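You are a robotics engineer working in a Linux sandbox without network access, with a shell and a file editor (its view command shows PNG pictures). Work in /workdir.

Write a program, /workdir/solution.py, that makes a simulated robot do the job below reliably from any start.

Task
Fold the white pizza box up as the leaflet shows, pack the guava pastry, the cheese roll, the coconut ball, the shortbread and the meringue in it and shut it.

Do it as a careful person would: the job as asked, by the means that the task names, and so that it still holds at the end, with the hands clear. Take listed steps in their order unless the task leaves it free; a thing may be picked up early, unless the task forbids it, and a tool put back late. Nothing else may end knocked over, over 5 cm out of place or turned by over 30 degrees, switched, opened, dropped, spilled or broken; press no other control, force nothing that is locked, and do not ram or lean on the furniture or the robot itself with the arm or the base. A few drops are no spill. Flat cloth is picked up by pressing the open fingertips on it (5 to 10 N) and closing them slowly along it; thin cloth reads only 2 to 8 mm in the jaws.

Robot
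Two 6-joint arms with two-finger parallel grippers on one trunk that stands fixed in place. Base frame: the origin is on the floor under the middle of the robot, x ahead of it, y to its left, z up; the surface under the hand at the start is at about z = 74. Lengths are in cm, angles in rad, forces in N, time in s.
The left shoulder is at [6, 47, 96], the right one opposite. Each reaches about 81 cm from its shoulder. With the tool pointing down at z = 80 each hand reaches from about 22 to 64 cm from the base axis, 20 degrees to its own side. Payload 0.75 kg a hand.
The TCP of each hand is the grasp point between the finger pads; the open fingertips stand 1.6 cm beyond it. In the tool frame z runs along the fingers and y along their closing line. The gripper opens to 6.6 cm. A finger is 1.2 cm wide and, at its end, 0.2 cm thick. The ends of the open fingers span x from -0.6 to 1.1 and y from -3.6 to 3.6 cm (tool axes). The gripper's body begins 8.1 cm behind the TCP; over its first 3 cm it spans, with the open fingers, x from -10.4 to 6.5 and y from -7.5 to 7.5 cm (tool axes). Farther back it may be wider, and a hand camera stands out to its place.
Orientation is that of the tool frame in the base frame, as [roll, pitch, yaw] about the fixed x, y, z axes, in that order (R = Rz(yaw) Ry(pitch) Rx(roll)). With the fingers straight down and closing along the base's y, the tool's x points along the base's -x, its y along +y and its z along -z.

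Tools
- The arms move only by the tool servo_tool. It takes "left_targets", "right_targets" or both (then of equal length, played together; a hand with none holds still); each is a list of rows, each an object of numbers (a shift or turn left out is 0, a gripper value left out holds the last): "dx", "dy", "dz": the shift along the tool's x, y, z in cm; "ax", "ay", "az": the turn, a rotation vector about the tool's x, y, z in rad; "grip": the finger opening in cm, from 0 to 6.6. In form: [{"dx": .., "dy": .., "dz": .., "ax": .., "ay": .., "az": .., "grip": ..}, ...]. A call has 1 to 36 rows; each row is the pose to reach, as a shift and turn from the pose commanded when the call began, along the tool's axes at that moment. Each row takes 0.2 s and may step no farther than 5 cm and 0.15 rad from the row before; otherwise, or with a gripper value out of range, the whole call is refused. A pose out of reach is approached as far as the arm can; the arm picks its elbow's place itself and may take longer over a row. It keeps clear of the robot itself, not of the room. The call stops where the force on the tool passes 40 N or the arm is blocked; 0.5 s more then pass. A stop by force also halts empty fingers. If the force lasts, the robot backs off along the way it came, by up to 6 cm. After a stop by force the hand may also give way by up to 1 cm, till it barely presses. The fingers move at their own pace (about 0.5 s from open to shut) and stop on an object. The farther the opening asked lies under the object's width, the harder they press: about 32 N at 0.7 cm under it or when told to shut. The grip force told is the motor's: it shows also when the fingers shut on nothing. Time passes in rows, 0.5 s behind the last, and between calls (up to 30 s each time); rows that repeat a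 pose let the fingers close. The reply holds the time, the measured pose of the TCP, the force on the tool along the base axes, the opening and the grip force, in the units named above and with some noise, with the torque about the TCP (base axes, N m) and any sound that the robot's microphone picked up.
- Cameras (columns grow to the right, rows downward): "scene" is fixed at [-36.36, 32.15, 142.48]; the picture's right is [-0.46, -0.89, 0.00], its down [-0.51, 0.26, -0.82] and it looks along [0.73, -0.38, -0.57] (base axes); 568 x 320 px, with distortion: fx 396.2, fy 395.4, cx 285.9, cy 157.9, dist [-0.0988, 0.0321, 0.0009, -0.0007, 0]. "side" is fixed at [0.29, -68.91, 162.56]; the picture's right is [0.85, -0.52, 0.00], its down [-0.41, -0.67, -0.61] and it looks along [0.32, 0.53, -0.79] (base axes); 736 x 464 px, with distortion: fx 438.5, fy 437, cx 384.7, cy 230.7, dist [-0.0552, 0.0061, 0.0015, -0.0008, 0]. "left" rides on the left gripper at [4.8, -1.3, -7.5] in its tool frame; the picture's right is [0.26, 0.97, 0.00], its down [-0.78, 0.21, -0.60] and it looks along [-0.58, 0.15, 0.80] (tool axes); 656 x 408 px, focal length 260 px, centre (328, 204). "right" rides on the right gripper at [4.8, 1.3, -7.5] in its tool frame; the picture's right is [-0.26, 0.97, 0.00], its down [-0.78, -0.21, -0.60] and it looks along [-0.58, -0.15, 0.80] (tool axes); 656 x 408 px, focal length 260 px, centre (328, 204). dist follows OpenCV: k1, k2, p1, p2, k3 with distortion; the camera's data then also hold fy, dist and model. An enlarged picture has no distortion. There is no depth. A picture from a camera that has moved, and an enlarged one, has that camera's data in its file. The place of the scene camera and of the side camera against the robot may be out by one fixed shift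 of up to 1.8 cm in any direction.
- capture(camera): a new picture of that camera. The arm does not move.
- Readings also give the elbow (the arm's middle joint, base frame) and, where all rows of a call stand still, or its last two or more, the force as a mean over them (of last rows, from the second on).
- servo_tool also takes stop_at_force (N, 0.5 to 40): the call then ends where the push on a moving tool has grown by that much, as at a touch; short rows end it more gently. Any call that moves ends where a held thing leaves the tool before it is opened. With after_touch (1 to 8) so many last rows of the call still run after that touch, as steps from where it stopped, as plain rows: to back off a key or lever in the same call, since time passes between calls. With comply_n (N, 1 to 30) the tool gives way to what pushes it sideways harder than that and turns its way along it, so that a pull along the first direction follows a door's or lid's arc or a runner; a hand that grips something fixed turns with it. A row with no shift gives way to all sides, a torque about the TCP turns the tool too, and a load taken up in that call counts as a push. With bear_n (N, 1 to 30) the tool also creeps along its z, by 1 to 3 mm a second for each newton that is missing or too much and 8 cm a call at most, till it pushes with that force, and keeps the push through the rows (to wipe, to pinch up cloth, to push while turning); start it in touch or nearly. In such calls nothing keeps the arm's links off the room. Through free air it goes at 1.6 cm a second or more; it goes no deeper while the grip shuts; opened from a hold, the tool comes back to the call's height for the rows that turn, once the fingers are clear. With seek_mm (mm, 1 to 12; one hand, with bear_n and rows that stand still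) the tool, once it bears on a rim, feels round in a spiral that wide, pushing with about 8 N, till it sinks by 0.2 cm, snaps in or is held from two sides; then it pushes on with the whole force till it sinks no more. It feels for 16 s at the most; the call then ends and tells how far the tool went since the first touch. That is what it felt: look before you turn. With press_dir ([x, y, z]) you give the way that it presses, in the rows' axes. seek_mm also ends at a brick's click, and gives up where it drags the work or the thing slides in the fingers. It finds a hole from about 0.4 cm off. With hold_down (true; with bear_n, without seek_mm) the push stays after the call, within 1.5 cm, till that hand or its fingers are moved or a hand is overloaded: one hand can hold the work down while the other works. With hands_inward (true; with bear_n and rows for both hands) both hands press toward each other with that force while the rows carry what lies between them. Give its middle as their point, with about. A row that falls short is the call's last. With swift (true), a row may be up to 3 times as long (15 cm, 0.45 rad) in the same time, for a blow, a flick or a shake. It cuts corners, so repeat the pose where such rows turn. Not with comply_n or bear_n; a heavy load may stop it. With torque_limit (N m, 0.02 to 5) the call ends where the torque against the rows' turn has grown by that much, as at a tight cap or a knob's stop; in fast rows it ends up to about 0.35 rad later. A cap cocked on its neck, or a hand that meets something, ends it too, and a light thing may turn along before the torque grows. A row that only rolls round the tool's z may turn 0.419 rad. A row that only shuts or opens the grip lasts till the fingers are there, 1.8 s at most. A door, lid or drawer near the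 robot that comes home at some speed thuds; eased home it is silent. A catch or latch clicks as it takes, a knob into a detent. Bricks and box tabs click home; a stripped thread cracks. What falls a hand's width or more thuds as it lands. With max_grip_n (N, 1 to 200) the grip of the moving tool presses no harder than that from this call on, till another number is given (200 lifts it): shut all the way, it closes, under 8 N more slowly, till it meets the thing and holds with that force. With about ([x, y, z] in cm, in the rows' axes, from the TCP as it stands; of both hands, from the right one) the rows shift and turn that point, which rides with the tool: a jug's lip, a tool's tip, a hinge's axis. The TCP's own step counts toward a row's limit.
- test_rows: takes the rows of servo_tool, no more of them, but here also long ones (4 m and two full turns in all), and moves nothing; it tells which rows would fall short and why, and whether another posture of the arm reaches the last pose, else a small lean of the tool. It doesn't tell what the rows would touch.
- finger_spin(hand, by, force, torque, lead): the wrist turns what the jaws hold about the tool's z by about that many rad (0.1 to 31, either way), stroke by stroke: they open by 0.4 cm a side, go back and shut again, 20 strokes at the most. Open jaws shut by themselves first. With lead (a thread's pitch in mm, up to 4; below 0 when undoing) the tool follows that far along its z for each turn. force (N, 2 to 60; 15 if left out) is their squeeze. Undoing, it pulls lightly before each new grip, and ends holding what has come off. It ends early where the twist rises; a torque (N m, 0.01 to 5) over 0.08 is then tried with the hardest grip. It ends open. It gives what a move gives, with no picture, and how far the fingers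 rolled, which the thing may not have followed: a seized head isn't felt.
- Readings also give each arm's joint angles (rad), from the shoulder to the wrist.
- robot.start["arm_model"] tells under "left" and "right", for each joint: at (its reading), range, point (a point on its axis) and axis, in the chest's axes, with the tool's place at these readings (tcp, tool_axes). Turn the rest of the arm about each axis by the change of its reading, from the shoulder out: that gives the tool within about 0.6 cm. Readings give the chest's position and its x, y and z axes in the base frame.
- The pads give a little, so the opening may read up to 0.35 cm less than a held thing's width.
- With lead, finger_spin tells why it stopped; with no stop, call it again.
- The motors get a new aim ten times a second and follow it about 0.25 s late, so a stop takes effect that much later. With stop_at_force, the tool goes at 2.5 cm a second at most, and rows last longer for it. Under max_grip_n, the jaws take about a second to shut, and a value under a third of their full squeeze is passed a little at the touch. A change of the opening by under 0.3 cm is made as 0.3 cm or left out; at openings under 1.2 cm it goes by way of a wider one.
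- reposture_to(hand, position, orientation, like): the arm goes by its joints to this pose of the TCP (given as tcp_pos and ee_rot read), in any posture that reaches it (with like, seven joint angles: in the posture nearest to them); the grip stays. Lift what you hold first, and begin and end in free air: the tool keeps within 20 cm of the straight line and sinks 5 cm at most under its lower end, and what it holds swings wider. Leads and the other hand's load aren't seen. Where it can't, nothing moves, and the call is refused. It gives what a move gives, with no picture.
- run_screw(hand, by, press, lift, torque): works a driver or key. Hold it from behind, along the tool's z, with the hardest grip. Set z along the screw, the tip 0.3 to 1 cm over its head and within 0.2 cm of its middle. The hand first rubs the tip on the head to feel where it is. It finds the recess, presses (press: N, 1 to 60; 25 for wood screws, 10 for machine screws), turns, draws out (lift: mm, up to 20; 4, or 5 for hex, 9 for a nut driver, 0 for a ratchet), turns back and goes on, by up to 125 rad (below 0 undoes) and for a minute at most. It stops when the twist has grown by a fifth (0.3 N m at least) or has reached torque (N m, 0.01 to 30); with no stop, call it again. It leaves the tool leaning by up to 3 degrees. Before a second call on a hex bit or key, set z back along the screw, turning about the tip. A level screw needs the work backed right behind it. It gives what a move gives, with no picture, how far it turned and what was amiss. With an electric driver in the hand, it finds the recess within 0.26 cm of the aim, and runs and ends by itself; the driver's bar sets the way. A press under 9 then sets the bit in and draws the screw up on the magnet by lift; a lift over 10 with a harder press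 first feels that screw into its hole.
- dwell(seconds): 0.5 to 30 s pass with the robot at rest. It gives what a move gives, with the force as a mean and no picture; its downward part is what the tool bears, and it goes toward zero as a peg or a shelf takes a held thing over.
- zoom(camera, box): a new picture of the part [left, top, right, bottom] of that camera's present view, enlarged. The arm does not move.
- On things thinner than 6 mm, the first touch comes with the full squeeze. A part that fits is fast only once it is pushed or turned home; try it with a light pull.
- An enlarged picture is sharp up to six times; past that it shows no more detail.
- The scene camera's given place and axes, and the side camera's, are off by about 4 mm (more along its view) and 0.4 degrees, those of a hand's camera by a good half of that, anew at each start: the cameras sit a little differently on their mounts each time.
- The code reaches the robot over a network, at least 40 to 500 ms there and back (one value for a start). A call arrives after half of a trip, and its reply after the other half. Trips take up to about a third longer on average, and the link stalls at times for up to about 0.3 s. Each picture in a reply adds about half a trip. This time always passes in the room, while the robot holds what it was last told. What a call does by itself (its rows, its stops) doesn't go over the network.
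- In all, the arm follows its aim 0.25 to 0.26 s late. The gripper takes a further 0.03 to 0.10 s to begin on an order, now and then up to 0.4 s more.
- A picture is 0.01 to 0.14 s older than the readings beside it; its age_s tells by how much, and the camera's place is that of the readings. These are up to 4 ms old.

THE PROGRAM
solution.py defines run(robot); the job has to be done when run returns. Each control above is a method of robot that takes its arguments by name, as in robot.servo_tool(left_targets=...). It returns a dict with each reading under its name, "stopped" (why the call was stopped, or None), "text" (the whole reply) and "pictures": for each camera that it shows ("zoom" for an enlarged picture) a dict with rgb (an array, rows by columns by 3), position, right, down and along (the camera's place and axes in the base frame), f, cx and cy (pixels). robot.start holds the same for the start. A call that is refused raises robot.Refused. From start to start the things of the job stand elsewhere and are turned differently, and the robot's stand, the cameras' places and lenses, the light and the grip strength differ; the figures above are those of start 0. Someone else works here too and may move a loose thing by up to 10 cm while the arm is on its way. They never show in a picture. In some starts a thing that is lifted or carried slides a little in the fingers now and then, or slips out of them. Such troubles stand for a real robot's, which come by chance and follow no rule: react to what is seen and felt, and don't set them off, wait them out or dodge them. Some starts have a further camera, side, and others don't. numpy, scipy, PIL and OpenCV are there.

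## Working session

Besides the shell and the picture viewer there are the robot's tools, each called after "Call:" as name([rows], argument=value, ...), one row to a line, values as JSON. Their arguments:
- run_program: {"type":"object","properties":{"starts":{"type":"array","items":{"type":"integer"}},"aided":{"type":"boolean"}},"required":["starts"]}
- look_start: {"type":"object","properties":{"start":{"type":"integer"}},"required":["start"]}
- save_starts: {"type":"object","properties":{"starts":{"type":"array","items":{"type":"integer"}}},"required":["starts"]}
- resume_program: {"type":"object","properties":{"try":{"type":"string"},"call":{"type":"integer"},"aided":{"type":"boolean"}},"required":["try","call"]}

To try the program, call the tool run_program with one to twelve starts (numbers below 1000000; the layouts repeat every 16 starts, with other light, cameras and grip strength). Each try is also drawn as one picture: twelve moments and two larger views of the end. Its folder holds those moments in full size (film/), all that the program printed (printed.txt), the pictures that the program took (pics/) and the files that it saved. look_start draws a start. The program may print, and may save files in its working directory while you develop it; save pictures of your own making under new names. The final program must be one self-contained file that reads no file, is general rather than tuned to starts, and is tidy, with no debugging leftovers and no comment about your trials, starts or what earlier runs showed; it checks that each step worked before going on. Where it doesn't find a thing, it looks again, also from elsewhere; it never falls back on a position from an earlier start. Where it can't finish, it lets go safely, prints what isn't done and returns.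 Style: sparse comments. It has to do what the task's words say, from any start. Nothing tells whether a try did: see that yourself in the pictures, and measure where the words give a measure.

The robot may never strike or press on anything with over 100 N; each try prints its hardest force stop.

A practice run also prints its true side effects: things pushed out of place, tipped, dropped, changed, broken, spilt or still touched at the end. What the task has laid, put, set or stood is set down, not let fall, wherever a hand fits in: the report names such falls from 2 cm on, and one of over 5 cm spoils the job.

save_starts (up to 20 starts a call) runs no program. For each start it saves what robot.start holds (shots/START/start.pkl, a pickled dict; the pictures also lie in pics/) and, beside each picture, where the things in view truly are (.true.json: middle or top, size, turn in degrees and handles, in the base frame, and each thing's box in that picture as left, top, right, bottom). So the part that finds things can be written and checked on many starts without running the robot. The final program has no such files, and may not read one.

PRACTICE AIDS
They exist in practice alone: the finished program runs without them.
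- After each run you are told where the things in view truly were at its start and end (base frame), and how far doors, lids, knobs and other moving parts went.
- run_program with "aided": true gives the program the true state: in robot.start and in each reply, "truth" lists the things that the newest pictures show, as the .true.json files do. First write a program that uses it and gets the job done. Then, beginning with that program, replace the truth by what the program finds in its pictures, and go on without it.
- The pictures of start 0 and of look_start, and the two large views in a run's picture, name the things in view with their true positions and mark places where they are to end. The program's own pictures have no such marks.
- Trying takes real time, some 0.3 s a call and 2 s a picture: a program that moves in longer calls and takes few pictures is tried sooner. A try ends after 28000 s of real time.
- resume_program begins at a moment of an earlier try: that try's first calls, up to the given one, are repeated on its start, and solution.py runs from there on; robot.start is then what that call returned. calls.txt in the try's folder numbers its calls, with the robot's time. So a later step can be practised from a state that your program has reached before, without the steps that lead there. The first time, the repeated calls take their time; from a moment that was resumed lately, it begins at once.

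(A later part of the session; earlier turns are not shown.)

```bash
cd /workdir; cat dev/fold.py dev/roll.py
```

```text
from hands import *

# name: (middle of the stroke on the crease, way out, panels that rise together)
FLAPS = {'side+': ((11.15, 0), (1, 0), ['side+']), 'side-': ((-11.15, 0), (-1, 0), ['side-']),
         'wing+': ((10.65, -25), (1, 0), ['wing+']), 'wing-': ((-10.65, -25), (-1, 0), ['wing-']),
         'flap': ((0, -32.78), (0, -1), ['flap']), 'top': ((0, 14.45), (0, 1), ['top', 'inner']),
         'front': ((0, 9.65), (0, 1), ['front', 'top', 'inner'])}
LENGTH = {'side': 4.8, 'wing': 4.05, 'flap': 4.12, 'front': 4.8, 'top': 0.69, 'inner': 4.58}
CURL = ('top', 'inner')
BENCH = (41.0, -29.0)
FLARE = 0.094
ELASTIC, SET = 16.5, 0.6


def turn2(degrees):
    c, s = np.cos(np.radians(degrees)), np.sin(np.radians(degrees))
    return np.array([[c, -s], [s, c]])


def outer_face(chain):
    """Points along the lower face of hinged panels, given as (name, fold) from the first crease on."""
    root, angle, out = np.zeros(2), 0.0, []
    for name, fold in chain:
        angle, length = angle + max(fold, 0), LENGTH[name.strip('+-')]
        out.append(root + np.c_[np.linspace(0, length, 50), np.full(50, -THICK / 2)] @ turn2(angle).T)
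        root = root + turn2(angle)[:, 0] * length
    return np.vstack(out)


def span(chain, depth=0.0, tilt=0.0):
    """Opening at which the outer finger meets a flap while the inner tip stands behind its crease."""
    a, b = ((outer_face(chain) + [depth + 0.2, -THICK / 2]) @ turn2(tilt)).T
    return (a - FLARE * b)[b >= min(-0.3, b.max() - 0.01)].max() - 0.2


class Stance:
    """Hand poses astride a crease, with the inner fingertip on the panel behind it."""

    def __init__(self, box, point, way, yaw=None, lean=0.0):
        self.box, self.point, self.way = box, np.array([*point, THICK]), np.array([*way, 0.0])
        self.yaw = (0 if way[1] else np.pi / 2) if yaw is None else yaw
        self.lean = lean

    def __call__(self, depth, tilt, opening, lift=0.0, down=0.0, inward=0.0, share=0.0, grip=None):
        lean = np.radians(self.lean)
        R = rv(np.cross(self.way, UP) * np.radians(tilt))
        half = R @ self.way * (opening / 2 + 0.2)
        foot = self.point - (depth + 0.2) * self.way + (lift + 0.5 * abs(lean)) * UP
        T = frame(R @ rv(self.way * lean) @ rv(UP * self.yaw) @ DOWN, foot + half)
        force = self.box[:3, :3] @ (-down * UP - inward * self.way)
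        return (self.box @ T, opening if grip is None else grip,
                np.r_[force, np.cross(self.box[:3, :3] @ half * (share - 1), force)])

    def depth(self, arm):
        """How far behind the crease the inner fingertip stands."""
        tips = apply(inv(self.box) @ arm.pose(), [[0, s * (arm.opening / 2 + 0.2), 0] for s in (1, -1)])
        return ((self.point - tips) @ self.way).max() - 0.2


class Folder(Hands):
    def chain(self, name, more=0.0):
        return [(n, self.folds[n] + more * (n == name)) for n in FLAPS[name][2]]

    def angle(self, name):
        return max(0.0, self.folds[name] + self.folds['inner'] * (name == 'top'))

    def stance(self, name, box=None):
        """A stance that the wrist can tilt in; it leans sideways if it must and the flap is already off the table."""
        arm, flat, best = self.arms['right'], self.angle(name) < 9 and name != 'front', None
        for lean, half_turns in [(k, n) for k in ((0,) if flat else (0, -12, 12, -20, 20)) for n in (0, 1)]:
            S = Stance(self.box() if box is None else box, *FLAPS[name][:2], lean=lean)
            S.yaw -= np.pi * half_turns
            q, S.most = arm.posture(S(2, 0, 4.5)[0]), 0
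            for tilt in range(12, 52, 3) if q is not None else ():
                q, miss = arm.solve(S(2, tilt, 4.5)[0], q)
                if miss > 0.1 or not arm.allows(q) or q[4] < 0.22:
                    break
                S.most = tilt
            if S.most >= (15 if flat else 51) and (best is None or S.most > best.most + 3):
                best = S
            if S.most == 51:
                break
        return best

    def step_off(self, S, path, depth):
        """Open and straighten the hand while it still holds the card down, then lift it."""
        arm = self.arms['right']
        for _ in range(2):
            if self.move('right', path + [S(depth, 0, WIDE, lift=0.5), S(depth, 0, WIDE, lift=7 + 3 * (self.folds['top'] > 70))]):
                return self.learn('right')
            path = [(raised(arm.pose(arm.aim), 0.3), WIDE)]
        self.let_go()

    def pry(self, name, attempt=0, most=44):
        """Pinch a low flap's edge against the card behind its crease, and tilt the hand to raise it.

        Gives the least and the most that it may have been bent to."""
        S, arm, rest = self.stance(name), self.arms['right'], self.angle(name)
        S.point += np.cross(S.way, UP) * (0, 1.5, -1.5)[attempt % 3]
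        reach = 5.65 if name == 'front' else span(self.chain(name))
        flat = rest < 4 and name != 'front'
        tilt = -(2.3, 2.8, 2.0, 3.2)[attempt % 4] if flat else -1.2
        squeeze = ((11.5, 10, 12.5)[attempt % 3] if flat else 10 if rest < 9 else 7.5) - 2.5 * (name == 'top' and attempt < 2)
        d = WIDE - 0.45 - reach
        way_in = [S(d - 1.5, tilt, WIDE, lift=k) for k in (9, 1.2)] if name == 'front' else [S(d, tilt, WIDE, lift=6)]
        ok = self.move('right', way_in + [S(d, tilt, WIDE, lift=k) for k in (1.1, 0.15)] + [S(d, tilt, WIDE, down=17, share=0.5)]
                       + [S(d, tilt, reach + d - 0.6, down=17, inward=2, share=0.5)] * 3, 1.5, max_grip_n=squeeze)
        if name == 'front':
            ok = ok and self.move('right', [S(d, tilt, reach + d - 0.6, down=17, inward=2, grip=reach + d - 1.6)] * 3)
        self.note('close')
        w, d = arm.opening, S.depth(arm)
        tilts = [t for t in (-0.5, 1, 2.5, 4, 6, 8, 10, 12, 14, 16, 18, 21, 24, 27, 30, 33, 36, 39, 42, 44, 48) if t <= min(most, S.most)]
        if ok:
            self.move('right', [S(d, t, w - t * (t + 2 * rest) / 2400, down=23 if flat else 21, inward=8 if flat else 6,
                                  grip=max(0, w - 1 - t / 25)) for t in tilts], 1.0, 0.09)
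            self.note('tilt')
        stayed, d = ok and arm.opening > arm.grip + 0.3, S.depth(arm)
        self.step_off(S, [S(d, tilts[-1] * 0.6, min(WIDE, arm.opening + 1), down=12), S(d, 0, WIDE, down=12)] * ok, d)
        return rest + tilts[-1] * stayed, rest + 1.8 * tilts[-1]

    def sweep(self, name, top):
        """Close the outer finger on a raised flap, whose edge slides up it as the flap bends over."""
        S, rest = self.stance(name), self.angle(name)
        d = min(4.2 if top > 140 else 3.6, WIDE - 0.5 - span(self.chain(name)))

        def at(angle, slack=0.0, **push):
            tilt = np.clip(angle - (68 if name == 'top' else 80), 0, 48)
            return S(d, tilt, np.clip(span(self.chain(name, angle - rest), d, tilt) + slack, 0, WIDE), **push)

        angles = np.linspace(rest, top, int((top - rest) / 7) + 2)
        self.move('right', [S(d, 0, WIDE, lift=k) for k in (6, 1.2, 0.1)] + [S(d, 0, WIDE, down=19, inward=3)]
                  + [at(a, down=21, inward=4) for a in angles] + [at(top, down=23, inward=4)] * 8 * (top > 140), 2, 0.11, max_grip_n=13)
        self.note(f'sweep {d:.1f} {top:.0f}')
        self.step_off(S, [at(a, 0.2, down=15) for a in np.linspace(min(top, 145), 85, 5)[1:]] + [S(d, 0, WIDE, down=12)], d)
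        return top - 30, top + 10

    def flatten(self, name):
        """Lay a raised flap right over onto the card behind its crease."""
        S = self.stance(name)
        d = min(4.7, WIDE - 0.4 - span(self.chain(name)))
        arc = [(20, 6.3), (35, 5.5), (45, 4.0), (45, 3.0), (45, 1.9 if name == 'top' else 1.5)]
        ok = self.move('right', [S(d, 0, WIDE, lift=7), S(d, 0, WIDE, lift=1.2), S(d, 0, WIDE, lift=0.1), S(d, 0, WIDE, down=19, inward=3)]
                       + [S(d, *p, down=20, inward=3) for p in arc], 2, 0.11, max_grip_n=15)
        self.note(f'flatten {d:.1f}')
        self.step_off(S, [S(d, *p, down=15) for p in arc[-2::-1]] + [S(d, 0, WIDE, down=12)], d)
        return 125, 165

    def lookout(self, name):
        """Where the hand stands to look at a flap."""
        depth, lift = (6.5, 10) if name == 'front' else (4.5, 8) if name == 'top' else (2.5, 8)
        return (self.stance(name) or Stance(self.box(), *FLAPS[name][:2]))(depth, 0, WIDE, lift=lift)[0]

    def judge(self, name, low, high):
        """See where a flap has come to rest."""
        angles = np.linspace(low, high + 2, int((high - low) / 9) + 2)
        guesses = [{name: a} for a in angles]
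        if name == 'top':
            self.fix(dict.fromkeys(CURL, 1 + high / 20))
            guesses = [{n: a - self.folds[n]} for a in angles for n in CURL]
        if name == 'front':
            curl = max(CURL, key=self.folds.get)
            guesses = [{'front': a, curl: self.folds[curl] - less, **{e: max(self.folds[e], 44 + a / 1.6) for e in ('fear+', 'fear-')}}
                       for a in angles for less in (0, 9)]
        if name.startswith('side') and high > 76:
            for ear in ('fear', 'bear'):
                self.expect(ear + name[-1], -5, 4)
        self.hop('right', self.lookout(name), WIDE, 10 if name == 'front' else 7)
        self.see('right', guesses, 1.3)
        if name == 'top':
            self.fixed.discard(max(CURL, key=self.folds.get))

    def can_crease(self, name, box):
        S = Stance(box, *FLAPS[name][:2])
        first = S(min(3.6, WIDE - 0.5 - span(self.chain(name))), -2, WIDE)[0]
        return all(self.reaches('right', T) for T in (first, raised(first, 7))) and self.stance(name, box) is not None

    def crease(self, name, enough, top=133):
        """Bend a flap again and again until it stays up at the angle wanted."""
        deep = pries = 0
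        self.fixed.discard(name)
        for _ in range(24):
            if self.angle(name) >= enough - 5 * deep:
                return
            if not self.make_room(BENCH, lambda box: self.can_crease(name, box)):
                raise Unfinished(f'there is no room to fold the {name}')
            if np.linalg.norm(gap(self.lookout(name), self.arms['right'].pose()) * [1, 1, 0.5, 9, 9, 9]) > 3.5:
                self.stand_over('right', lambda: self.lookout(name), height=10 if self.folds['top'] > 30 else 8)
                continue
            before = self.angle(name)
            if name == 'front':
                peaks = self.pry(name, 0, 48 if before < 15 else 42 if before < 24 else 27)
            elif before < 30:
                peaks, pries = self.pry(name, pries), pries + 1
            elif before < 58:
                peaks = self.sweep(name, 133)
            else:
                peaks, deep = self.flatten(name) if name != 'side' + name[-1] else self.sweep(name, top), deep + 1
            self.note('up')
            self.judge(name, *np.maximum(before, SET * (np.array(peaks) - ELASTIC)))
        raise Unfinished(f'the {name} does not stay up')

    def swing_ear(self, name, pivot, arc, back, rests):
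        """With one fingertip planted inside the corner, swing the other round it, taking the ear along."""
        sx, sy = (1 if name[-1] == '+' else -1), (1 if name[0] == 'f' else -1)

        def at(box, swing, opening, **more):
            way = (sx * np.sin(np.radians(swing)), sy * np.cos(np.radians(swing)))
            return Stance(box, (sx * pivot[0], sy * pivot[1]), way, -np.radians(swing) * sx * sy)(0, 5, opening, **more)

        if not self.make_room(BENCH, lambda box: all(self.reaches('right', at(box, *p)[0]) for p in (arc[0], arc[-1]))):
            raise Unfinished(f'there is no room to fold the {name}')
        self.stand_over('right', lambda: at(self.box(), *arc[0], lift=7)[0])
        B, before = self.box(), self.folds[name]
        ok = self.move('right', [at(B, *arc[0], lift=1), at(B, *arc[0], lift=0.1)] + [at(B, *p, down=18) for p in arc[:1] + arc],
                       2, 0.11, max_grip_n=200)
        self.note('ear')
        if ok and self.move('right', [at(B, *p, down=15) for p in back] + [at(B, *back[-1], lift=0.7), at(B, back[-1][0], WIDE, lift=7)], 2.5, 0.125):
            self.learn('right')
        else:
            self.let_go()
        side = 'side' + name[-1]
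        if side not in self.fixed:
            self.expect(side, min(self.folds[side], 69), 5)
        self.see('right', [{name: a} for a in (*rests, before)])

    def tuck_ear(self, name):
        arc = ((40, 6.6), (20, 6.0), (0, 5.2), (-20, 4.2), (-32, 3.2), (-38, 2.3))
        for _ in range(5):
            if self.folds[name] > 55:
                return
            self.swing_ear(name, (9.8, 5.7), arc, (arc[-2], (-10, 5.5)), (64, 52, 40))
        raise Unfinished(f'the {name} does not stay in')
from fold import *

GRASP, PRESS, STANDING = 4.0, -5.5, 82.0
ROLLING = (35.0, -21.0)
LATCHED = {'front': 90, 'top': 85, 'inner': 95, 'side+': 89.5, 'side-': 89.5, 'fear+': 89.5, 'fear-': 89.5}
LEFT_VIEWS = (((-3, 19, 19), -90, 13, 110), ((-4, 13, 16), -20, 15, 120), ((-4, 8, 14), 60, 32, 120),
              ((-5, 13, 12), -90, 25, 115), ((-5, 12, 12), -150, 25, 115), ((-5, 9, 12), -90, 35, 120))


class Roller(Folder):
    def look_over(self, guesses=({},), drift=1.0, yaw=0):
        self.use('right')
        self.hop('right', self.box() @ frame(upright(yaw), (-1, 1, 19) if yaw else (-3, 5, 17)), WIDE, 14)
        return self.see('right', guesses, drift)

    def learn_left(self):
        """Learn the left arm's errors from looks at the box, which must lie still between the right hand's looks."""
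        for _ in range(3):
            self.look_over(yaw=90)
            self.look_over(drift=0.02)
            x, P, good = self.x.copy(), self.P.copy(), 0
            self.park('right')
            for p, *turn in LEFT_VIEWS:
                T = self.box() @ frame(upright(*turn), p)
                if self.arms['left'].slack(T) > 3.5 and self.reaches('left', T):
                    self.hop('left', T, WIDE, 14)
                    view = self.shot('left')
                    good += self.best_fit('left', view, self.rivals()) if good else self.search('left', view, turn=12, moved=False)
                    self.note('learn', 'left')
            self.park('left')
            self.hop('right', self.lookout('front'), WIDE, 14)
            if good > 1 and self.best_fit('right', self.shot('right'), self.rivals()):
                return
            self.store(x, P)
        raise Unfinished('the left hand does not see the box')

    def poke(self, box, fold, clear=0.0, force=0.0):
        """The left hand's shut tips on the inner wall, with the front wall upright and the rest folded this far."""
        share = self.folds['top'] / max(1.0, self.folds['top'] + self.folds['inner'])
        top = min(fold * share, 95) if share > 0.5 else max(self.folds['top'], fold - 130)
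        F = panel_frames({'front': 88, 'top': top, 'inner': fold - top})['inner']
        normal = -F[:3, 2]
        R = upright(-90, np.interp(fold, [60, 135], [42, 28]), np.interp(fold, [60, 135], [115, 128]))
        off = THICK / 2 + abs(normal @ R[:, :2]) @ [0.5, 0.2] + clear
        T = frame(R, apply(F, [PRESS, 18.9, 0]) + off * normal)
        return box @ T, 0.0, np.r_[box[:3, :3] @ (-force * normal), 0, 0, 0]

    def on_roll(self, box, clear=0.0, force=0.0):
        """The left hand's shut tips on top of the rolled wall."""
        return box @ frame(upright(-90, 28, 128), (PRESS, 8.95, 5.25 + clear)), 0.0, np.r_[box[:3, :3] @ [0, -0.33, -1] * force, 0, 0, 0]

    def holding(self, S, depth, tilt, front=STANDING, **more):
        chain = [('front', front)] + [(n, self.folds[n]) for n in CURL]
        return S(depth, tilt, min(WIDE, span(chain, depth, tilt) - 0.1), **more)

    def stand_front_up(self, S):
        """Close the outer finger on the front wall till it stands, then lean the hand out of the inner wall's way."""
        rest, chain = min(self.folds['front'], 69), self.chain('front')
        across = outer_face(chain)[:, 0]
        d = min(max(2.6, 0.6 - across.min()), WIDE - 0.3 - span(chain))
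        entry = np.clip((WIDE - across.max() - across.min()) / 2, d - 0.8, d)
        path = [S(entry, 0, WIDE, lift=1.2), S(d, 0, WIDE, lift=1), S(d, 0, WIDE, lift=0.1), S(d, 0, WIDE, down=19, inward=3)]
        most = np.interp(d, [2.6, 3.8], [47, 40])
        for angle in np.linspace(rest, STANDING, 9):
            x, z = outer_face([('front', angle)] + chain[1:])[-1]
            tilt = np.clip(0.9 * (angle - rest), np.degrees(np.arctan2(-x - d, z)) - 9, most)
            path.append(self.holding(S, d, tilt, angle, down=20, inward=4))
        path += [self.holding(S, d, t, down=20, inward=4) for t in np.linspace(tilt, most, int((most - tilt) / 9) + 2)[1:]]
        self.hop('right', S(entry, 0, WIDE, lift=10)[0], WIDE, 10)
        ok = self.move('right', path, 2, 0.1, max_grip_n=15)
        self.note('raised')
        return ok, d, most

    def press_inner(self, S, depth, tilt):
        """Work the inner wall down over the ears in short strokes; if they jam it, try the front wall at other angles."""
        B = S.box
        self.hop('left', self.poke(B, 45, 6)[0], 0, 16)
        self.move('left', [self.poke(B, 45, 1)] + [self.poke(B, f, force=2) for f in (55, 65, 75, 85)], 0.8)
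        self.note('poke 85', 'left')
        for more in (0, -5, 5, -9, 0, 9):
            self.move('right', [self.holding(S, depth, tilt, STANDING + more, down=20, inward=4)])
            for low in (106, 110, 113, 114) if more else (98, 102, 106, 110, 112):
                self.move('left', [self.poke(B, low, force=4)] * 2 + [self.poke(B, 88 + 0.65 * (low - 98))] * 2, 0.8)
                self.note(f'dither {low}', 'left')
            self.move('left', [self.poke(B, f, force=4) for f in (105, 112, 120, 120)], 0.6)
            self.note('poke 120', 'left')
            if self.arms['left'].pose()[2, 3] < self.poke(B, 120)[0][2, 3] + 0.6:
                return True
        return False

    def take_roll(self, S, depth, tilt):
        """While the left hand holds the inner wall down, get both walls between the right hand's fingers."""
        B = S.box
        self.move('right', [self.holding(S, depth, tilt, lift=0.4)]
                  + [S(d, min(t, tilt), WIDE, lift=0.5) for d, t in ((3.9, 42), (4.4, 32), (4.95, 18), (5.4, 6), (5.55, 0))]
                  + [S(5.55, 0, WIDE, down=15)], 1.5, 0.09)
        self.note('regrasp')
        self.move('left', [self.poke(B, f, force=5) for f in (130, 138)], 0.6)
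        self.note('poke 140', 'left')
        self.move('right', [S(d, 0, w, lift=0.35) for d, w in ((5.55, WIDE), (4.6, 5.1), (3.9, 4.1), (3.4, 3.5), (3.1, 3.2))], 0.6, max_grip_n=200)
        self.note('closing')

    def squeeze_roll(self, S):
        """Pinch the two walls together; rocking the hand helps the tabs over the floor."""
        arm = self.arms['right']
        for k in range(21):
            w = arm.opening
            if w < 1.05:
                return True
            tilt = 2 if k % 3 == 2 else min(14, 5 + 3 * (k % 3) + 2 * (k // 3))
            self.move('right', [S(w - 0.3, tilt, w, lift=0.2, grip=max(0, w - 1.0))] * 3, 0.6)
            self.note('squeeze')
        return False

    def seat_tabs(self, S):
        """Pinch and ease so that the tabs drop into their slots; if they don't click, press the roll down as well."""
        for force in (0, 20, 25, 28):
            if force:
                self.move('left', [self.on_roll(S.box, k) for k in (2, 0.5)] + [self.on_roll(S.box, 0, force)] * 3, 1.0)
                self.note(f'top {force}', 'left')
            for squeeze in (200, 7, 5, 12) if force else (200, 7):
                self.move('right', [S(0.75, 4, 0.85, lift=0.3, grip=0)] * 7, max_grip_n=squeeze)
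                self.note(f'squeezed {squeeze}')
                self.move('right', [S(1.0, 3, 1.3, lift=0.4)] * 3)
                self.note('eased')
                if self.clicks:
                    break
            if force:
                self.move('left', [self.on_roll(S.box, k) for k in (0, 2)], 1.0)
            if self.clicks:
                return

    def roll_once(self):
        B, self.clicks = self.box(), 0
        S = Stance(B, (GRASP, 9.65), (0, 1))
        ok, depth, tilt = self.stand_front_up(S)
        if ok and self.press_inner(S, depth, tilt):
            self.take_roll(S, depth, tilt)
            self.back_off('left', 8)
            if self.squeeze_roll(S):
                self.seat_tabs(S)
            self.back_off('left', 4)
            self.move('right', [S(1.2, 0, 2, lift=0.8), S(2, 0, 3.5, lift=1)] * (self.clicks > 0) + [S(4, 0, WIDE, lift=1), S(4, 0, WIDE, lift=10)], 2)
        else:
            self.back_off('left', 9 * ok)
            self.step_off(S, [self.holding(S, depth, t, down=15) for t in (tilt, 30, 15)] * ok + [S(depth, 5, WIDE, down=12)], depth)
        self.note('free')
        self.park('left')

    def can_roll(self, box):
        S = Stance(box, (GRASP, 9.65), (0, 1))
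        return (all(self.reaches('left', self.poke(box, *p)[0]) for p in ((45, 6), (85, -1), (112, -1), (140, -1), (140, 3)))
                and all(self.reaches('right', S(*p, lift=h)[0]) for *p, h in ((2.6, 0, WIDE, 10), (2.6, 0, WIDE, 0), (2.6, 47, 5, 0))))

    def roll_in(self):
        """Raise the front wall and roll its inner half over the ears until its tabs click."""
        for attempt in range(4):
            for name in ('side-', 'side+'):
                handle = self.folds[name] < 77 and self.handle([name], self.x[BOX])
                if handle and (name == 'side-' or self.can_roll(self.box())):
                    self.carry_box(*handle, None)
            if not self.make_room(ROLLING, self.can_roll):
                raise Unfinished('there is no room to roll the front wall in')
            if 'left' not in self.learnt:
                self.learn_left()
                self.learnt.add('left')
            self.stand_over('right', lambda: self.lookout('front'), height=11)
            before = {n: self.folds[n] for n in LATCHED}
            self.roll_once()
            self.fixed -= set(LATCHED)
            if self.clicks:
                self.fix(LATCHED)
                return self.look_over(drift=1.5)
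            sprung = [dict(zip(LATCHED, (f, *curl, 84, 84, e, e))) for f, e in ((50, 76), (64, 85))
                      for curl in ((before['top'], before['inner']), (72, 20), (72, 38), (72, 52), (20, 78), (35, 75))]
            self.look_over(sprung + [LATCHED], 1.5, 90)
            self.note('sprung')
        raise Unfinished('the front wall does not click in')
```

```bash
cd /workdir; cat dev/lid.py dev/pastry.py dev/pack.py
```

```text
from roll import *

PINCH = np.array([[-1.0, 0, 0], [0, 0, 1], [0, 1, 0]])
PACKING = (32.0, -8.0)
RIM = (-0.5, 9.1, 5.15)
THUMB = (0.0, -28.4, -0.3)


class Shutter(Roller):
    def press_ear(self, name):
        """Bend a back ear as far as it goes, or the back wall would jam under it."""
        arc = ((35, 6.4), (35, 5.0), (41, 3.7), (55, 3.0), (68, 2.8), (85, 2.9), (92, 3.0))
        self.swing_ear(name, (4.6, 7.0), arc, arc[-2:1:-1] + tuple((35, w) for w in np.arange(3.9, 5.8, 0.25)), (84, 76, 68))

    def roomy(self, stops, leans, towards, yaws=range(-135, 181, 45)):
        """Turns of a shut hand that clear the box at all these stops, each a point and the folds then; best first."""
        found = []
        for turn in ((y, k, t) for k in leans for t in towards for y in yaws):
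            room = 1.5
            for p, folds in stops:
                room = min(room, leeway({**self.folds, **folds}, frame(upright(*turn), p), 0)) if room > 0.1 else 0
            if room > 0.1:
                found.append((0.01 * turn[1] - room, turn))
        return [turn for _, turn in sorted(found)]

    def aim_left(self, box, stops, turns):
        """The first of these turns in which the left hand reaches all the stops."""
        arm = self.arms['left']
        for turn in turns:
            poses = [box @ frame(upright(*turn), p) for p, _ in stops]
            if all(off_platform(T) and arm.spans(T) for T in poses) and all(arm.posture(T) is not None for T in poses):
                self.choice = turn
                return upright(*turn)
        return None

    def anchorage(self, point, folds, leans=(12, 20, 26, 31, 36, 42, 48)):
        stops = [(np.array(point) + step, folds) for step in ((0, 0, 0.2), (0, 0.5, 6.5 - 0.7 * point[2]), (0, 7, 8 - 0.7 * point[2]))]
        return stops, self.roomy(stops, leans, (90, 105, 120), (-90, 90, 0))

    def anchor(self, stops, turns, force=15.0):
        """Hold the tray down with the left hand's shut fingertips; gives the way out again."""
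        B = self.box()
        R = self.aim_left(B, stops, turns)
        if R is None:
            raise Unfinished('the left hand cannot hold the box')
        way = [B @ frame(R, p) for p, _ in stops]
        self.hop('left', way[2], 0, 11)
        self.move('left', [(way[1], 0), (raised(way[0], 1), 0), (way[0], 0), (way[0], 0, np.r_[-force * UP, 0, 0, 0])], 2)
        self.note(f'anchor {self.choice}', 'left')
        return [(T, 0) for T in way]

    def flap_hold(self, box, back, lid, lean, grip=0.0, out=0.0):
        F = panel_frames({'back': back, 'lid': lid, 'flap': 90 + lean - back - lid})['flap']
        return box @ F @ frame(PINCH, (5, -34.3 - out, 0)), grip

    def lift_path(self, box):
        """(back, lid, lean) up and down again, with as much lean as the wrist allows."""
        for lean in (54, 49, 44):
            up = [(3, 8, 5), (8, 14, 10), (20, 18, 16), (35, 18, 26), (50, 17, 35), (79, 15, lean)]
            down = [(50, 10, lean), (36, 6, lean), (25, 4, lean)]
            if all(self.reaches('right', self.flap_hold(box, *p)[0]) for p in (up[-1], up[0], down[0], down[-1])):
                return up, down
        return None

    def see_lid(self, guesses):
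        self.use('right')
        for _ in range(2):
            self.hop('right', self.box() @ frame(upright(0), (-2, -6, 27) if guesses[0]['back'] < 60 else (-6, 0, 27)), WIDE, 27)
            if self.see('right', guesses):
                return

    def raise_lid(self):
        """Hold the tray down and lift the lid by its flap until the back wall stands."""
        hold = self.anchorage((-5, -1, THICK), {})
        self.fixed -= {'back', 'lid'}
        for _ in range(4):
            if not self.make_room(PACKING, lambda box: self.lift_path(box) and self.aim_left(box, *hold) is not None, 2.0):
                raise Unfinished('there is no room to raise the lid')
            rest = self.folds['back'], self.folds['lid'], max(0, self.folds['back'] + self.folds['lid'] - 5)
            self.stand_over('right', lambda: self.flap_hold(self.box(), *rest, out=7)[0])
            B, path = self.box(), self.lift_path(self.box())
            if path is None:
                continue
            up, down = path
            way_out = self.anchor(*hold, 20)
            self.move('right', [self.flap_hold(B, *rest, w, out) for w, out in ((WIDE, 0), (4, 0), (2, 0), (1, 0), (0, 0), (0, 0))], 2, max_grip_n=200)
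            self.note('pinched')
            if self.move('right', [self.flap_hold(B, *p) for p in up if sum(p[:2]) > sum(rest[:2])], 1.4, 0.08):
                self.note('lifted')
                self.move('right', [self.flap_hold(B, *p) for p in down], 1.8)
            T = self.arms['right'].pose(self.arms['right'].aim)
            self.move('right', [(T, 2), (T, 4), (T, WIDE), (T @ frame(p=[0, 0, -7]), WIDE)])
            self.move('left', way_out)
            self.note('raised')
            self.see_lid([{'back': a, 'lid': 4, 'flap': 80} for a in (25, 12, 38, 0)])
            if self.folds['back'] + self.folds['lid'] > 13:
                return
        raise Unfinished('the lid does not stay up')

    def behind_lid(self, box, back, lid, force=0.0):
        """The shut fingertips on the lid's outer face."""
        pitch = np.interp(back + lid, [35, 70, 120, 150], [68, 62, 50, 30])
        F = panel_frames({'back': back, 'lid': lid})['lid']
        return box @ frame(upright(0, pitch, -90), apply(F, THUMB)), 0.0, np.r_[-force * UP, 0, 0, 0]

    def before_flap(self, box, R, lid, flap):
        """The shut fingertips on the flap's outer face near its edge, but above the rim."""
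        F = panel_frames({'back': 90, 'lid': lid - 3, 'flap': flap})['flap']
        p = apply(F, [RIM[0], -36.0, -THICK / 2]) + [0, 0.43, -0.25]
        return frame(R, apply(box, [*p[:2], max(p[2], 5.9)])), 0.0

    def bring_lid_down(self):
        """The right hand pushes the lid over while the left holds the tray, then tucks the flap in."""
        B, rest, over = self.box(), np.array([15.0, 1.0]), np.array([88.0, 33.0])
        way_out = self.anchor(*self.anchorage(RIM, {'back': 88, 'lid': 50}, (30, 36, 42)), 14)
        self.hop('right', frame(p=-8 * B[:3, 1]) @ self.behind_lid(B, *rest)[0], 0, 23)
        self.note('behind')
        self.move('right', [self.behind_lid(B, *(rest + u * (over - rest))) for u in np.linspace(0, 1, 14)], 1.5)
        self.note('over')
        self.move('right', [self.behind_lid(B, 88, lid) for lid in (42, 50, 58, 67)], 0.7)
        self.note('wings')
        tip = way_out[0][0]
        self.move('left', [(tip, 0), (frame(p=B[:3, 1] + UP) @ tip, 0)] + [self.before_flap(B, tip[:3, :3], 67, a) for a in (65, 85, 104)], 0.8)
        self.note('tucked', 'left')

        def lower(lids, more):
            self.send({'right': self.plan(self.arms['right'], [self.behind_lid(B, 88, a) for a in lids]),
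                       'left': self.plan(self.arms['left'], [self.before_flap(B, tip[:3, :3], a, min(107, 186 - a) + more) for a in lids])})
            self.note('lowered')

        for more in (0, 6, 12):
            lower(np.linspace(67, 85, 16), more)
            if self.error('right')[2] < 0.65:
                break
            lower(np.linspace(84, 69, 8), more)
        self.move('left', [(frame(p=2 * B[:3, 1] + UP) @ tip, 0), way_out[-1]])
        self.move('right', [self.behind_lid(B, 88, 90)] + [self.behind_lid(B, 88, 90, 8)] * 3, 0.5)
        self.note('pressed')
        T = self.behind_lid(B, 88, 90)[0]
        self.move('right', [(raised(T, by), 0) for by in (0, 1, 2, 3, 5, 7)], 1.0)
        self.move('right', [(frame(p=-8 * B[:3, 1] + 18 * UP) @ T, WIDE)])
        self.note('shut')

    def shut_lid(self):
        self.see_lid([{'back': self.folds['back']}])
        for _ in range(4):
            self.bring_lid_down()
            self.see_lid([dict(zip(('back', 'lid', 'flap', 'wing+', 'wing-'), (*a, 87, 87)))
                          for a in ((89, 90, 90), (87, 80, 80), (87, 82, 45), (80, 60, 80), (65, 35, 80), (40, 12, 80))])
            self.note('seen')
            if self.folds['back'] + self.folds['lid'] > 174:
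                return
        raise Unfinished('the lid does not stay shut')
from scene import *

FOOT = 0.4
# name: (width, length, corner radius, (height, inset) of its outlines, colour)
PASTRIES = {'guava pastry': (4.8, 4.8, 0.5, ((0, 0.05), (1.0, 0), (1.7, 0.5), (2.1, 1.3)), 'golden'),
            'cheese roll': (2.9, 6.7, 1.2, ((0, 0.5), (0.5, 0.1), (1.0, 0), (1.7, 0.3), (2.2, 1.1)), 'golden'),
            'coconut ball': (3.8, 3.8, 1.9, ((0, 0.6), (0.6, 0.1), (1.2, 0), (1.9, 0.2), (2.5, 0.7), (2.9, 1.5)), 'golden'),
            'shortbread': (5.2, 5.2, 2.6, ((0, 0.05), (1.1, 0.05), (1.5, 0.3)), 'golden'),
            'meringue': (4.2, 4.2, 2.1, ((0, 0.3), (0.6, 0.05), (1.4, 0.5), (3.0, 2.0)), 'pink')}
COMPASS = np.array([(np.cos(a), np.sin(a)) for a in (np.arange(24) + 0.5) * np.pi / 12])


def pastry_points(name, place):
    width, length, radius, outlines, _ = PASTRIES[name]
    half, rings = np.array([width, length]) / 2, []
    for z, inset in outlines:
        r = max(radius - inset, 0)
        rings.append(np.c_[np.sign(COMPASS) * (half - inset - r) + r * COMPASS, np.full(len(COMPASS), z)])
    return apply(frame(rv(UP * place[2]), (*place[:2], TABLE + FOOT)), np.vstack(rings))


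def tints(view):
    """How golden and how pink each pixel is."""
    r, g, b = np.moveaxis(np.log(cv2.GaussianBlur(view.rgb.astype(np.float32), (0, 0), 1.0) + 12), 2, 0)
    return {'golden': g - b + 0.3 * np.maximum(r - g, 0), 'pink': r + b - 2 * g + 0.12 * (g - 5.5)}, r - g, g


def outlines(tint, hidden, levels, contrast):
    """Outlines of patches that stand out from their surroundings, each cut at about half its height."""
    for level in levels:
        mask = cv2.morphologyEx((tint > level).astype(np.uint8), cv2.MORPH_OPEN, np.ones((3, 3), np.uint8))
        for contour in cv2.findContours(mask & ~hidden, cv2.RETR_LIST, cv2.CHAIN_APPROX_NONE)[0]:
            if not -30000 < cv2.contourArea(contour, True) < -150:
                continue
            inside = cv2.fillConvexPoly(np.zeros_like(mask), cv2.convexHull(contour), 1)
            near, far = (cv2.dilate(inside, np.ones((k, k), np.uint8)) > 0 for k in (5, 13))
            low, high = np.percentile(tint[far & ~near], 65), np.percentile(tint[inside > 0], 60)
            if high - low > contrast and 0.2 < (level - low) / (high - low) < 0.6 and (near & (hidden > 0)).sum() < 12:
                yield contour[:, 0], inside > 0


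def spot_pastries(view, pose, hidden):
    """The pastries that a picture shows whole: name -> (x, y, turn, misfit)."""
    eye, level = pose[:3, 3], TABLE + FOOT + 1

    def flat(rays):
        return eye[:2] + rays[:, :2] * (level - eye[2]) / np.minimum(rays[:, 2:], -0.05)

    colours, red, bright = tints(view)
    hidden = np.pad(hidden[2:-2, 2:-2], 2, constant_values=1)
    terms, found = np.c_[COMPASS, np.ones(len(COMPASS))], {}
    for colour, levels, contrast in (('golden', np.arange(0.1, 0.7, 0.05), 0.14), ('pink', np.arange(-0.2, 0.16, 0.02), 0.05)):
        for contour, inside in outlines(colours[colour], hidden, levels, contrast):
            P = flat(view.rays(pose, contour))
            reach, middle = (P @ COMPASS.T).max(0), P.mean(0)
            near = 12 < middle[0] < 78 and -60 < middle[1] < 44 and np.linalg.norm(middle - eye[:2]) < 1.5 * (eye[2] - level)
            warm = np.median(bright[inside]) > 4.4 and np.percentile(red[inside], 80) > 0.04
            if not (near and warm) or np.ptp(P, axis=0).max() > 10 or (colour == 'pink' and np.median(colours['golden'][inside]) > 0.26):
                continue
            fits = []
            for name, (width, length, radius, _, own) in PASTRIES.items():
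                for turn in np.radians(np.arange(0, 1 if 2 * radius == length else 90 if width == length else 180, 3)) if own == colour else ():
                    off = reach - (flat(pastry_points(name, (*middle, turn)) - eye) @ COMPASS.T).max(0)
                    shift = terms.T @ off / (terms ** 2).sum(0)
                    fits.append((np.std(off - terms @ shift) + 0.5 * abs(shift[2]), name, *(middle + shift[:2]), turn))
            misfit, name, *place = min(fits)
            if misfit < min(0.42, found.get(name, [1])[-1]):
                found[name] = np.array([*place, misfit])
    return {n: p for n, p in found.items() if not any(q[3] < p[3] and np.linalg.norm((p - q)[:2]) < 2 for q in found.values())}
from lid import *
from pastry import *

INSIDE = np.array([[-9.9, -8.5], [9.9, 7.7]])
PLACES = np.array([(x, y) for x in (-6.2, 0, 6.2) for y in (3.4, -4.2)])
SPOTS = np.stack(np.meshgrid(np.arange(-7.7, 7.8, 0.7), np.arange(-6.3, 5.7, 0.7)), -1).reshape(-1, 2)
LEANS = (0, 10, 18, 25, 31, 37, 43)
CARRYING, GENTLE = 6.0, 3.0


class Relief:
    """The heights of the box and the pastries, widened by a margin."""
    CELL, CORNER = 0.2, np.array([0.0, -100.0])

    def __init__(self, box, folds, pastries, margin):
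        self.z = np.zeros((500, 800), np.float32)
        for name, F in list(panel_frames(folds).items())[1:]:
            poly, (n, d) = np.array(PANELS[name][3]), PRISMS[name]
            P = np.stack(np.meshgrid(*(np.arange(a, b, 0.12) for a, b in zip(poly.min(0), poly.max(0))), (-0.13, 0.13)), -1).reshape(-1, 3)
            P = apply(box @ F, P[(P @ n.T < d + 0.01).all(1)])
            np.maximum.at(self.z, self.cells(P), P[:, 2] - TABLE)
        for name, place in pastries.items():
            for ring in pastry_points(name, place).reshape(-1, len(COMPASS), 3):
                top = cv2.fillConvexPoly(np.zeros_like(self.z), np.c_[self.cells(ring)[::-1]].astype(np.int32), ring[0, 2] - TABLE + 0.5)
                self.z = np.maximum(self.z, top)
        k = 2 * round(margin / self.CELL) + 1
        self.z = cv2.dilate(self.z, cv2.getStructuringElement(cv2.MORPH_ELLIPSE, (k, k)))
        self.z += margin * (self.z > 0)

    def cells(self, P):
        ij = np.clip(((P[..., :2] - self.CORNER) / self.CELL).round().astype(int), 0, np.array(self.z.shape) - 1)
        return ij[..., 0], ij[..., 1]

    def clears(self, P):
        return (P[..., 2] - TABLE > self.z[self.cells(P)]).all(-1)


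def grasp(place, yaw, lean):
    """The hand's pose round a pastry, leaning back toward its camera."""
    R, rise = upright(yaw, lean, yaw + 180), 0.45 + 0.45 * np.sin(np.radians(lean))
    return frame(R, np.array([*place[:2], TABLE + FOOT + rise]) + 0.5 * R[:, 2] * [1, 1, 0])


def hand_points(T, opening):
    return apply(T, np.vstack([HULL[::2], fingers(opening)]))


class Packer(Shutter):
    def __init__(self, robot):
        super().__init__(robot)
        self.loose, self.packed, self.last, self.vacated = {}, {}, {}, []

    def pastries(self, but=None):
        B = self.box()
        inside = {n: np.r_[apply(B, [*p[:2], 0])[:2], p[2] + self.x[BOX][2]] for n, p in self.packed.items()}
        return {n: p for n, p in {**self.loose, **inside}.items() if n != but}

    def reliefs(self, but):
        return [Relief(self.box(), self.folds, self.pastries(but), margin) for margin in (0.2, 0.5, 0.9)]

    def picks(self, side, name, lean, reliefs):
        """Yaws at which a hand can take a pastry, each with a cost."""
        width, length, radius = PASTRIES[name][:3]
        place, arm = self.loose[name], self.arms[side]
        period, found = 10 if 2 * radius == length else 90 if width == length else 180, {}
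        for turn in range(0, 360, 10):
            yaw, askew = np.degrees(place[2]) + 90 + turn, min(turn % period, -turn % period)
            T = grasp(place, yaw, lean)
            room = askew <= 20 and arm.slack(T) > 0.8 and sum(r.clears(hand_points(T, min(WIDE, width + 1.8))) for r in reliefs)
            if room and self.reaches(side, T) and self.reaches(side, raised(T, CARRYING)):
                found[yaw] = 0.8 * (3 - room) + 0.3 * max(0, 3 - arm.slack(T)) + askew ** 2 / 300
        return found

    def puts(self, name, lean, reliefs):
        """Places and yaws at which a pastry can be let go in the box, cheapest first."""
        width, B, found = PASTRIES[name][0], self.box(), []
        free = [p for p in PLACES if all(np.linalg.norm(p - q[:2]) > 3.5 for q in self.packed.values())]
        away = np.linalg.norm(SPOTS[:, None] - (free or PLACES), axis=2).min(1)
        spots = apply(B, np.c_[SPOTS, 0 * away]) * [1, 1, 0]
        for yaw in np.degrees(self.x[BOX][2]) + np.arange(0, 360, 15):
            body = pastry_points(name, (0, 0, np.radians(yaw - 90)))
            P = np.vstack([hand_points(grasp((0, 0), yaw, lean), width + 0.9), body + 0.1 * UP])
            flat = (body @ B[:3, :3])[:, :2]
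            fits = np.flatnonzero(((SPOTS + flat.min(0) > INSIDE[0]) & (SPOTS + flat.max(0) < INSIDE[1])).all(1))
            for relief, cost in zip(reliefs, (3, 0.7, 0)):
                fits = fits[relief.clears(spots[fits, None] + P[P[:, 2] < TABLE + 15])]
                found += [(cost + 0.6 * away[i] ** 1.5, spots[i], yaw) for i in fits]
        return sorted(found, key=lambda f: f[0])

    def first_put(self, side, lean, puts):
        """The cheapest of these puts that a hand reaches."""
        for cost, spot, yaw in puts:
            T = grasp(spot, yaw, lean)
            slack = self.arms[side].slack(T)
            if slack > 1.2 and self.reaches(side, T) and self.reaches(side, raised(T, CARRYING)):
                return cost + (0.08 * min(slack, 12) if side == 'left' else 0.8), spot, yaw
        return None

    def plan_carry(self, name, relay=None):
        """The best hand, lean and yaw to take a pastry with, and where and at what yaw to put it."""
        reliefs, plans = self.reliefs(name), []
        for lean in LEANS:
            if plans and min(p[0] for p in plans) < 0.07 * lean:
                break
            picks = {side: self.picks(side, name, lean, reliefs) for side in CAL}
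            if relay is not None:
                puts = [(0, relay, yaw) for yaw in range(0, 360, 15)
                        if reliefs[1].clears(np.vstack([hand_points(grasp(relay, yaw, lean), WIDE), pastry_points(name, (*relay, np.radians(yaw - 90)))]))]
            else:
                puts = self.puts(name, lean, reliefs) if any(picks.values()) else []
            for side in filter(picks.get, CAL):
                put = self.first_put(side, lean, puts)
                if put:
                    more, yaw = min((c + abs((y - put[2] + 180) % 360 - 180) / 200, y) for y, c in picks[side].items())
                    plans.append((put[0] + more + 0.07 * lean, side, lean, yaw, *put[1:]))
        return min(plans, key=lambda p: p[0])[1:] if plans else None

    def spot(self, side, view=None):
        """Note the pastries that a hand's camera shows, in the box or outside it."""
        view = view or self.shot(side)
        seen = spot_pastries(view, self.arms[side].camera(), self.hidden(side, view))
        for name, place in list(seen.items()):
            known = [n for n, p in self.pastries().items() if np.linalg.norm(place[:2] - p[:2]) < 2]
            if place[3] > 0.22 and known:
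                if name not in known:
                    del seen[name]
                continue
            for other, p in self.pastries().items():
                if other == name or np.linalg.norm(place[:2] - p[:2]) < 2:
                    self.loose.pop(other, None), self.packed.pop(other, None)
            P = apply(inv(self.box()), pastry_points(name, place))[:, :2]
            if ((P > INSIDE[0] - 0.6) & (P < INSIDE[1] + 0.6)).all():
                self.packed[name] = np.r_[P.mean(0), place[2] - self.x[BOX][2]]
            else:
                self.loose[name] = place[:3]
            self.last[name] = place[:2]
        self.note_seen(side, seen)
        return seen

    def note_seen(self, side, seen):
        pass

    def look_at(self, side, point, turn=0.0, distance=31.0):
        """Point a hand's camera at a place on the table, if the arm can."""
        x, y = np.array(point) - self.arms[side].point[1][:2]
        yaw = np.degrees(np.arctan2(y, x))
        for lean in (0, 12, 24):
            R = upright(yaw + turn, lean, yaw + 180)
            T = frame(R, np.array([*point, TABLE]) - R @ (MOUNT[side][:3, 3] - TIP + distance * np.array([-0.29, -0.04 * MOUNT[side][1, 3], 0.96])))
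            if self.arms[side].slack(T) > 3 and self.reaches(side, T):
                self.use(side)
                self.hop(side, T, WIDE, 18)
                return True
        return False

    def find_pastries(self):
        """Look over the table, and in and round the box, until every pastry is accounted for."""
        middle = self.x[BOX][:2]
        places = [('left', p) for n, p in self.last.items() if n not in self.pastries()]
        places += [('left', p) for p in ((40, 20), (47, 11), (32, 20), (56, 18), middle + [0, 13])]
        places += [('right', middle + d) for d in ((0, 0), (-2, 12), (14, 4), (16, -14), (-4, -22))]
        for turn, distance in ((0, 31), (70, 27), (-70, 24)):
            for side, point in places:
                if len(self.pastries()) == len(PASTRIES):
                    return
                if self.look_at(side, point, turn, distance):
                    self.spot(side)

    def close_in(self, side, name, lean, yaw, trust):
        """Stand over a pastry and measure it. Gives the pose to grasp it in, or None if it isn't there."""
        first = self.loose[name]
        period = np.pi / (1 + (name == 'guava pastry')) if 2 * PASTRIES[name][2] != PASTRIES[name][1] else 1e-3

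        def aim():
            turned = (self.loose[name][2] - first[2] + period / 2) % period - period / 2
            return grasp(self.loose[name], yaw + np.degrees(turned), lean), abs(turned)

        for back in (9.0, 4.8, 9.0):
            self.hop(side, aim()[0] @ frame(p=[0, 0, -back]), WIDE, 8 * (back > 5))
            seen = name in self.spot(side)
            if not seen and back > 5 and not trust:
                self.loose.pop(name, None)
            if name not in self.loose or np.linalg.norm((self.loose[name] - first)[:2]) > 2 or aim()[1] > 0.3:
                return None
            if seen and back < 5:
                break
        return aim()[0]

    def reach_down(self, side, above, T, opening=None):
        self.move(side, [(above, opening)], 2)
        self.learn(side)
        return self.move(side, [(above, opening), (T, opening)], 1.2)

    def set_down(self, side, T):
        arm = self.arms[side]
        self.reach_down(side, raised(T, 1.5), T)
        held = arm.opening > 1.2
        opening = min(WIDE, arm.opening + 0.9)
        self.note('down', side)
        self.move(side, [(T, opening)] * 3 + [(raised(T, 2), opening), (raised(T, CARRYING), opening)], 1.5)
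        self.load = None
        return held

    def put_back(self):
        self.hop(self.load, raised(self.origin, CARRYING), None, CARRYING)
        self.set_down(self.load, self.origin)

    def carry(self, name, plan, trust, relay=False):
        side, lean, take, spot, yaw = plan
        arm, (width, length, *_) = self.arms[side], PASTRIES[name]
        self.use(side)
        T = self.close_in(side, name, lean, take, trust)
        if T is None or not self.reaches(side, T):
            return
        self.reach_down(side, T @ frame(p=[0, 0, -3.5]), T, min(WIDE, width + 1.8))
        self.move(side, [(T, 0)] * 11, max_grip_n=GENTLE)
        self.note('taken', side)
        origin = self.loose.pop(name)
        if not 1.2 < arm.opening < min(6.3, width + 1.3):
            self.move(side, [(T, WIDE)] * 3 + [(raised(T, CARRYING), WIDE)])
            return
        self.move(side, [(raised(T, 1), 0), (raised(T, CARRYING), 0)], 1.5)
        self.load, self.origin = side, T
        for attempt in range(4):
            if arm.opening > 1.2:
                self.hop(side, self.above(side, raised(grasp(spot, yaw, lean), CARRYING), 6 * (attempt == 2)), None, CARRYING)
            self.note('carried', side)
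            if arm.opening < 1.2:
                self.load = None
                return
            B = self.box()
            if not relay and not self.glance(side, drift=0.5):
                continue
            moved = np.linalg.norm(gap(B, self.box()) * [1, 1, 0, 0, 0, 10]) > 1.2
            if not moved:
                place = self.box() @ inv(B) @ grasp(spot, yaw, lean)
                if self.set_down(side, place) and not relay:
                    self.packed[name] = np.r_[apply(inv(B), [*spot[:2], 0])[:2], np.radians(yaw - 90) - self.x[BOX][2]]
                    self.vacated.append(origin[:2])
                self.hop(side, self.above(side, raised(place, CARRYING), 4), WIDE)
                self.spot(side)
                return
            put = self.first_put(side, lean, self.puts(name, lean, self.reliefs(name)))
            if put is None:
                break
            _, spot, yaw = put
        self.put_back()
        self.park('left')
        self.overview()

    def check_packed(self):
        """Look into the box; a pastry that doesn't show there is looked for outside."""
        seen = set()
        for turn in (0, 60, -60):
            if seen != set(PASTRIES) and self.look_at('right', self.x[BOX][:2], turn, 29) and self.see():
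                seen |= set(self.spot('right', self.seen[0]))
        doubtful = {n: self.packed.pop(n) for n in set(self.packed) - seen}
        self.find_pastries()
        self.packed.update({n: p for n, p in doubtful.items() if n not in self.pastries()})
        return not self.loose

    def pack(self):
        tries = dict.fromkeys(PASTRIES, 0)
        for _ in range(22):
            if len(self.packed) == len(PASTRIES) and self.check_packed():
                return
            self.find_pastries()
            shoulder = self.arms['left'].point[1][:2]
            names = sorted(self.loose, key=lambda n: -max(60, np.linalg.norm(self.loose[n][:2] - shoulder)) - PASTRIES[n][1] + 3 * tries[n])
            name, plan = next(((n, p) for n in names for p in [self.plan_carry(n)] if p), (None, None))
            relay = plan is None
            if relay:
                spots = sorted(self.vacated, key=lambda p: np.linalg.norm(p - self.arms['right'].point[1][:2]))
                name, plan = next(((n, p) for n in names for s in spots[:3] if np.linalg.norm(s - self.loose[n][:2]) > 4
                                   for p in [self.plan_carry(n, s)] if p), (None, None))
            if plan is None:
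                break
            self.note(f'plan {name} {plan[:2]} {plan[2]:.0f} {plan[4]:.0f} {np.round(plan[3][:2], 1)}')
            self.carry(name, plan, tries[name] % 2 == 1, relay)
            tries[name] += 1
        if len(self.packed) < len(PASTRIES):
            raise Unfinished('not packed: ' + ', '.join(n for n in PASTRIES if n not in self.packed))
```

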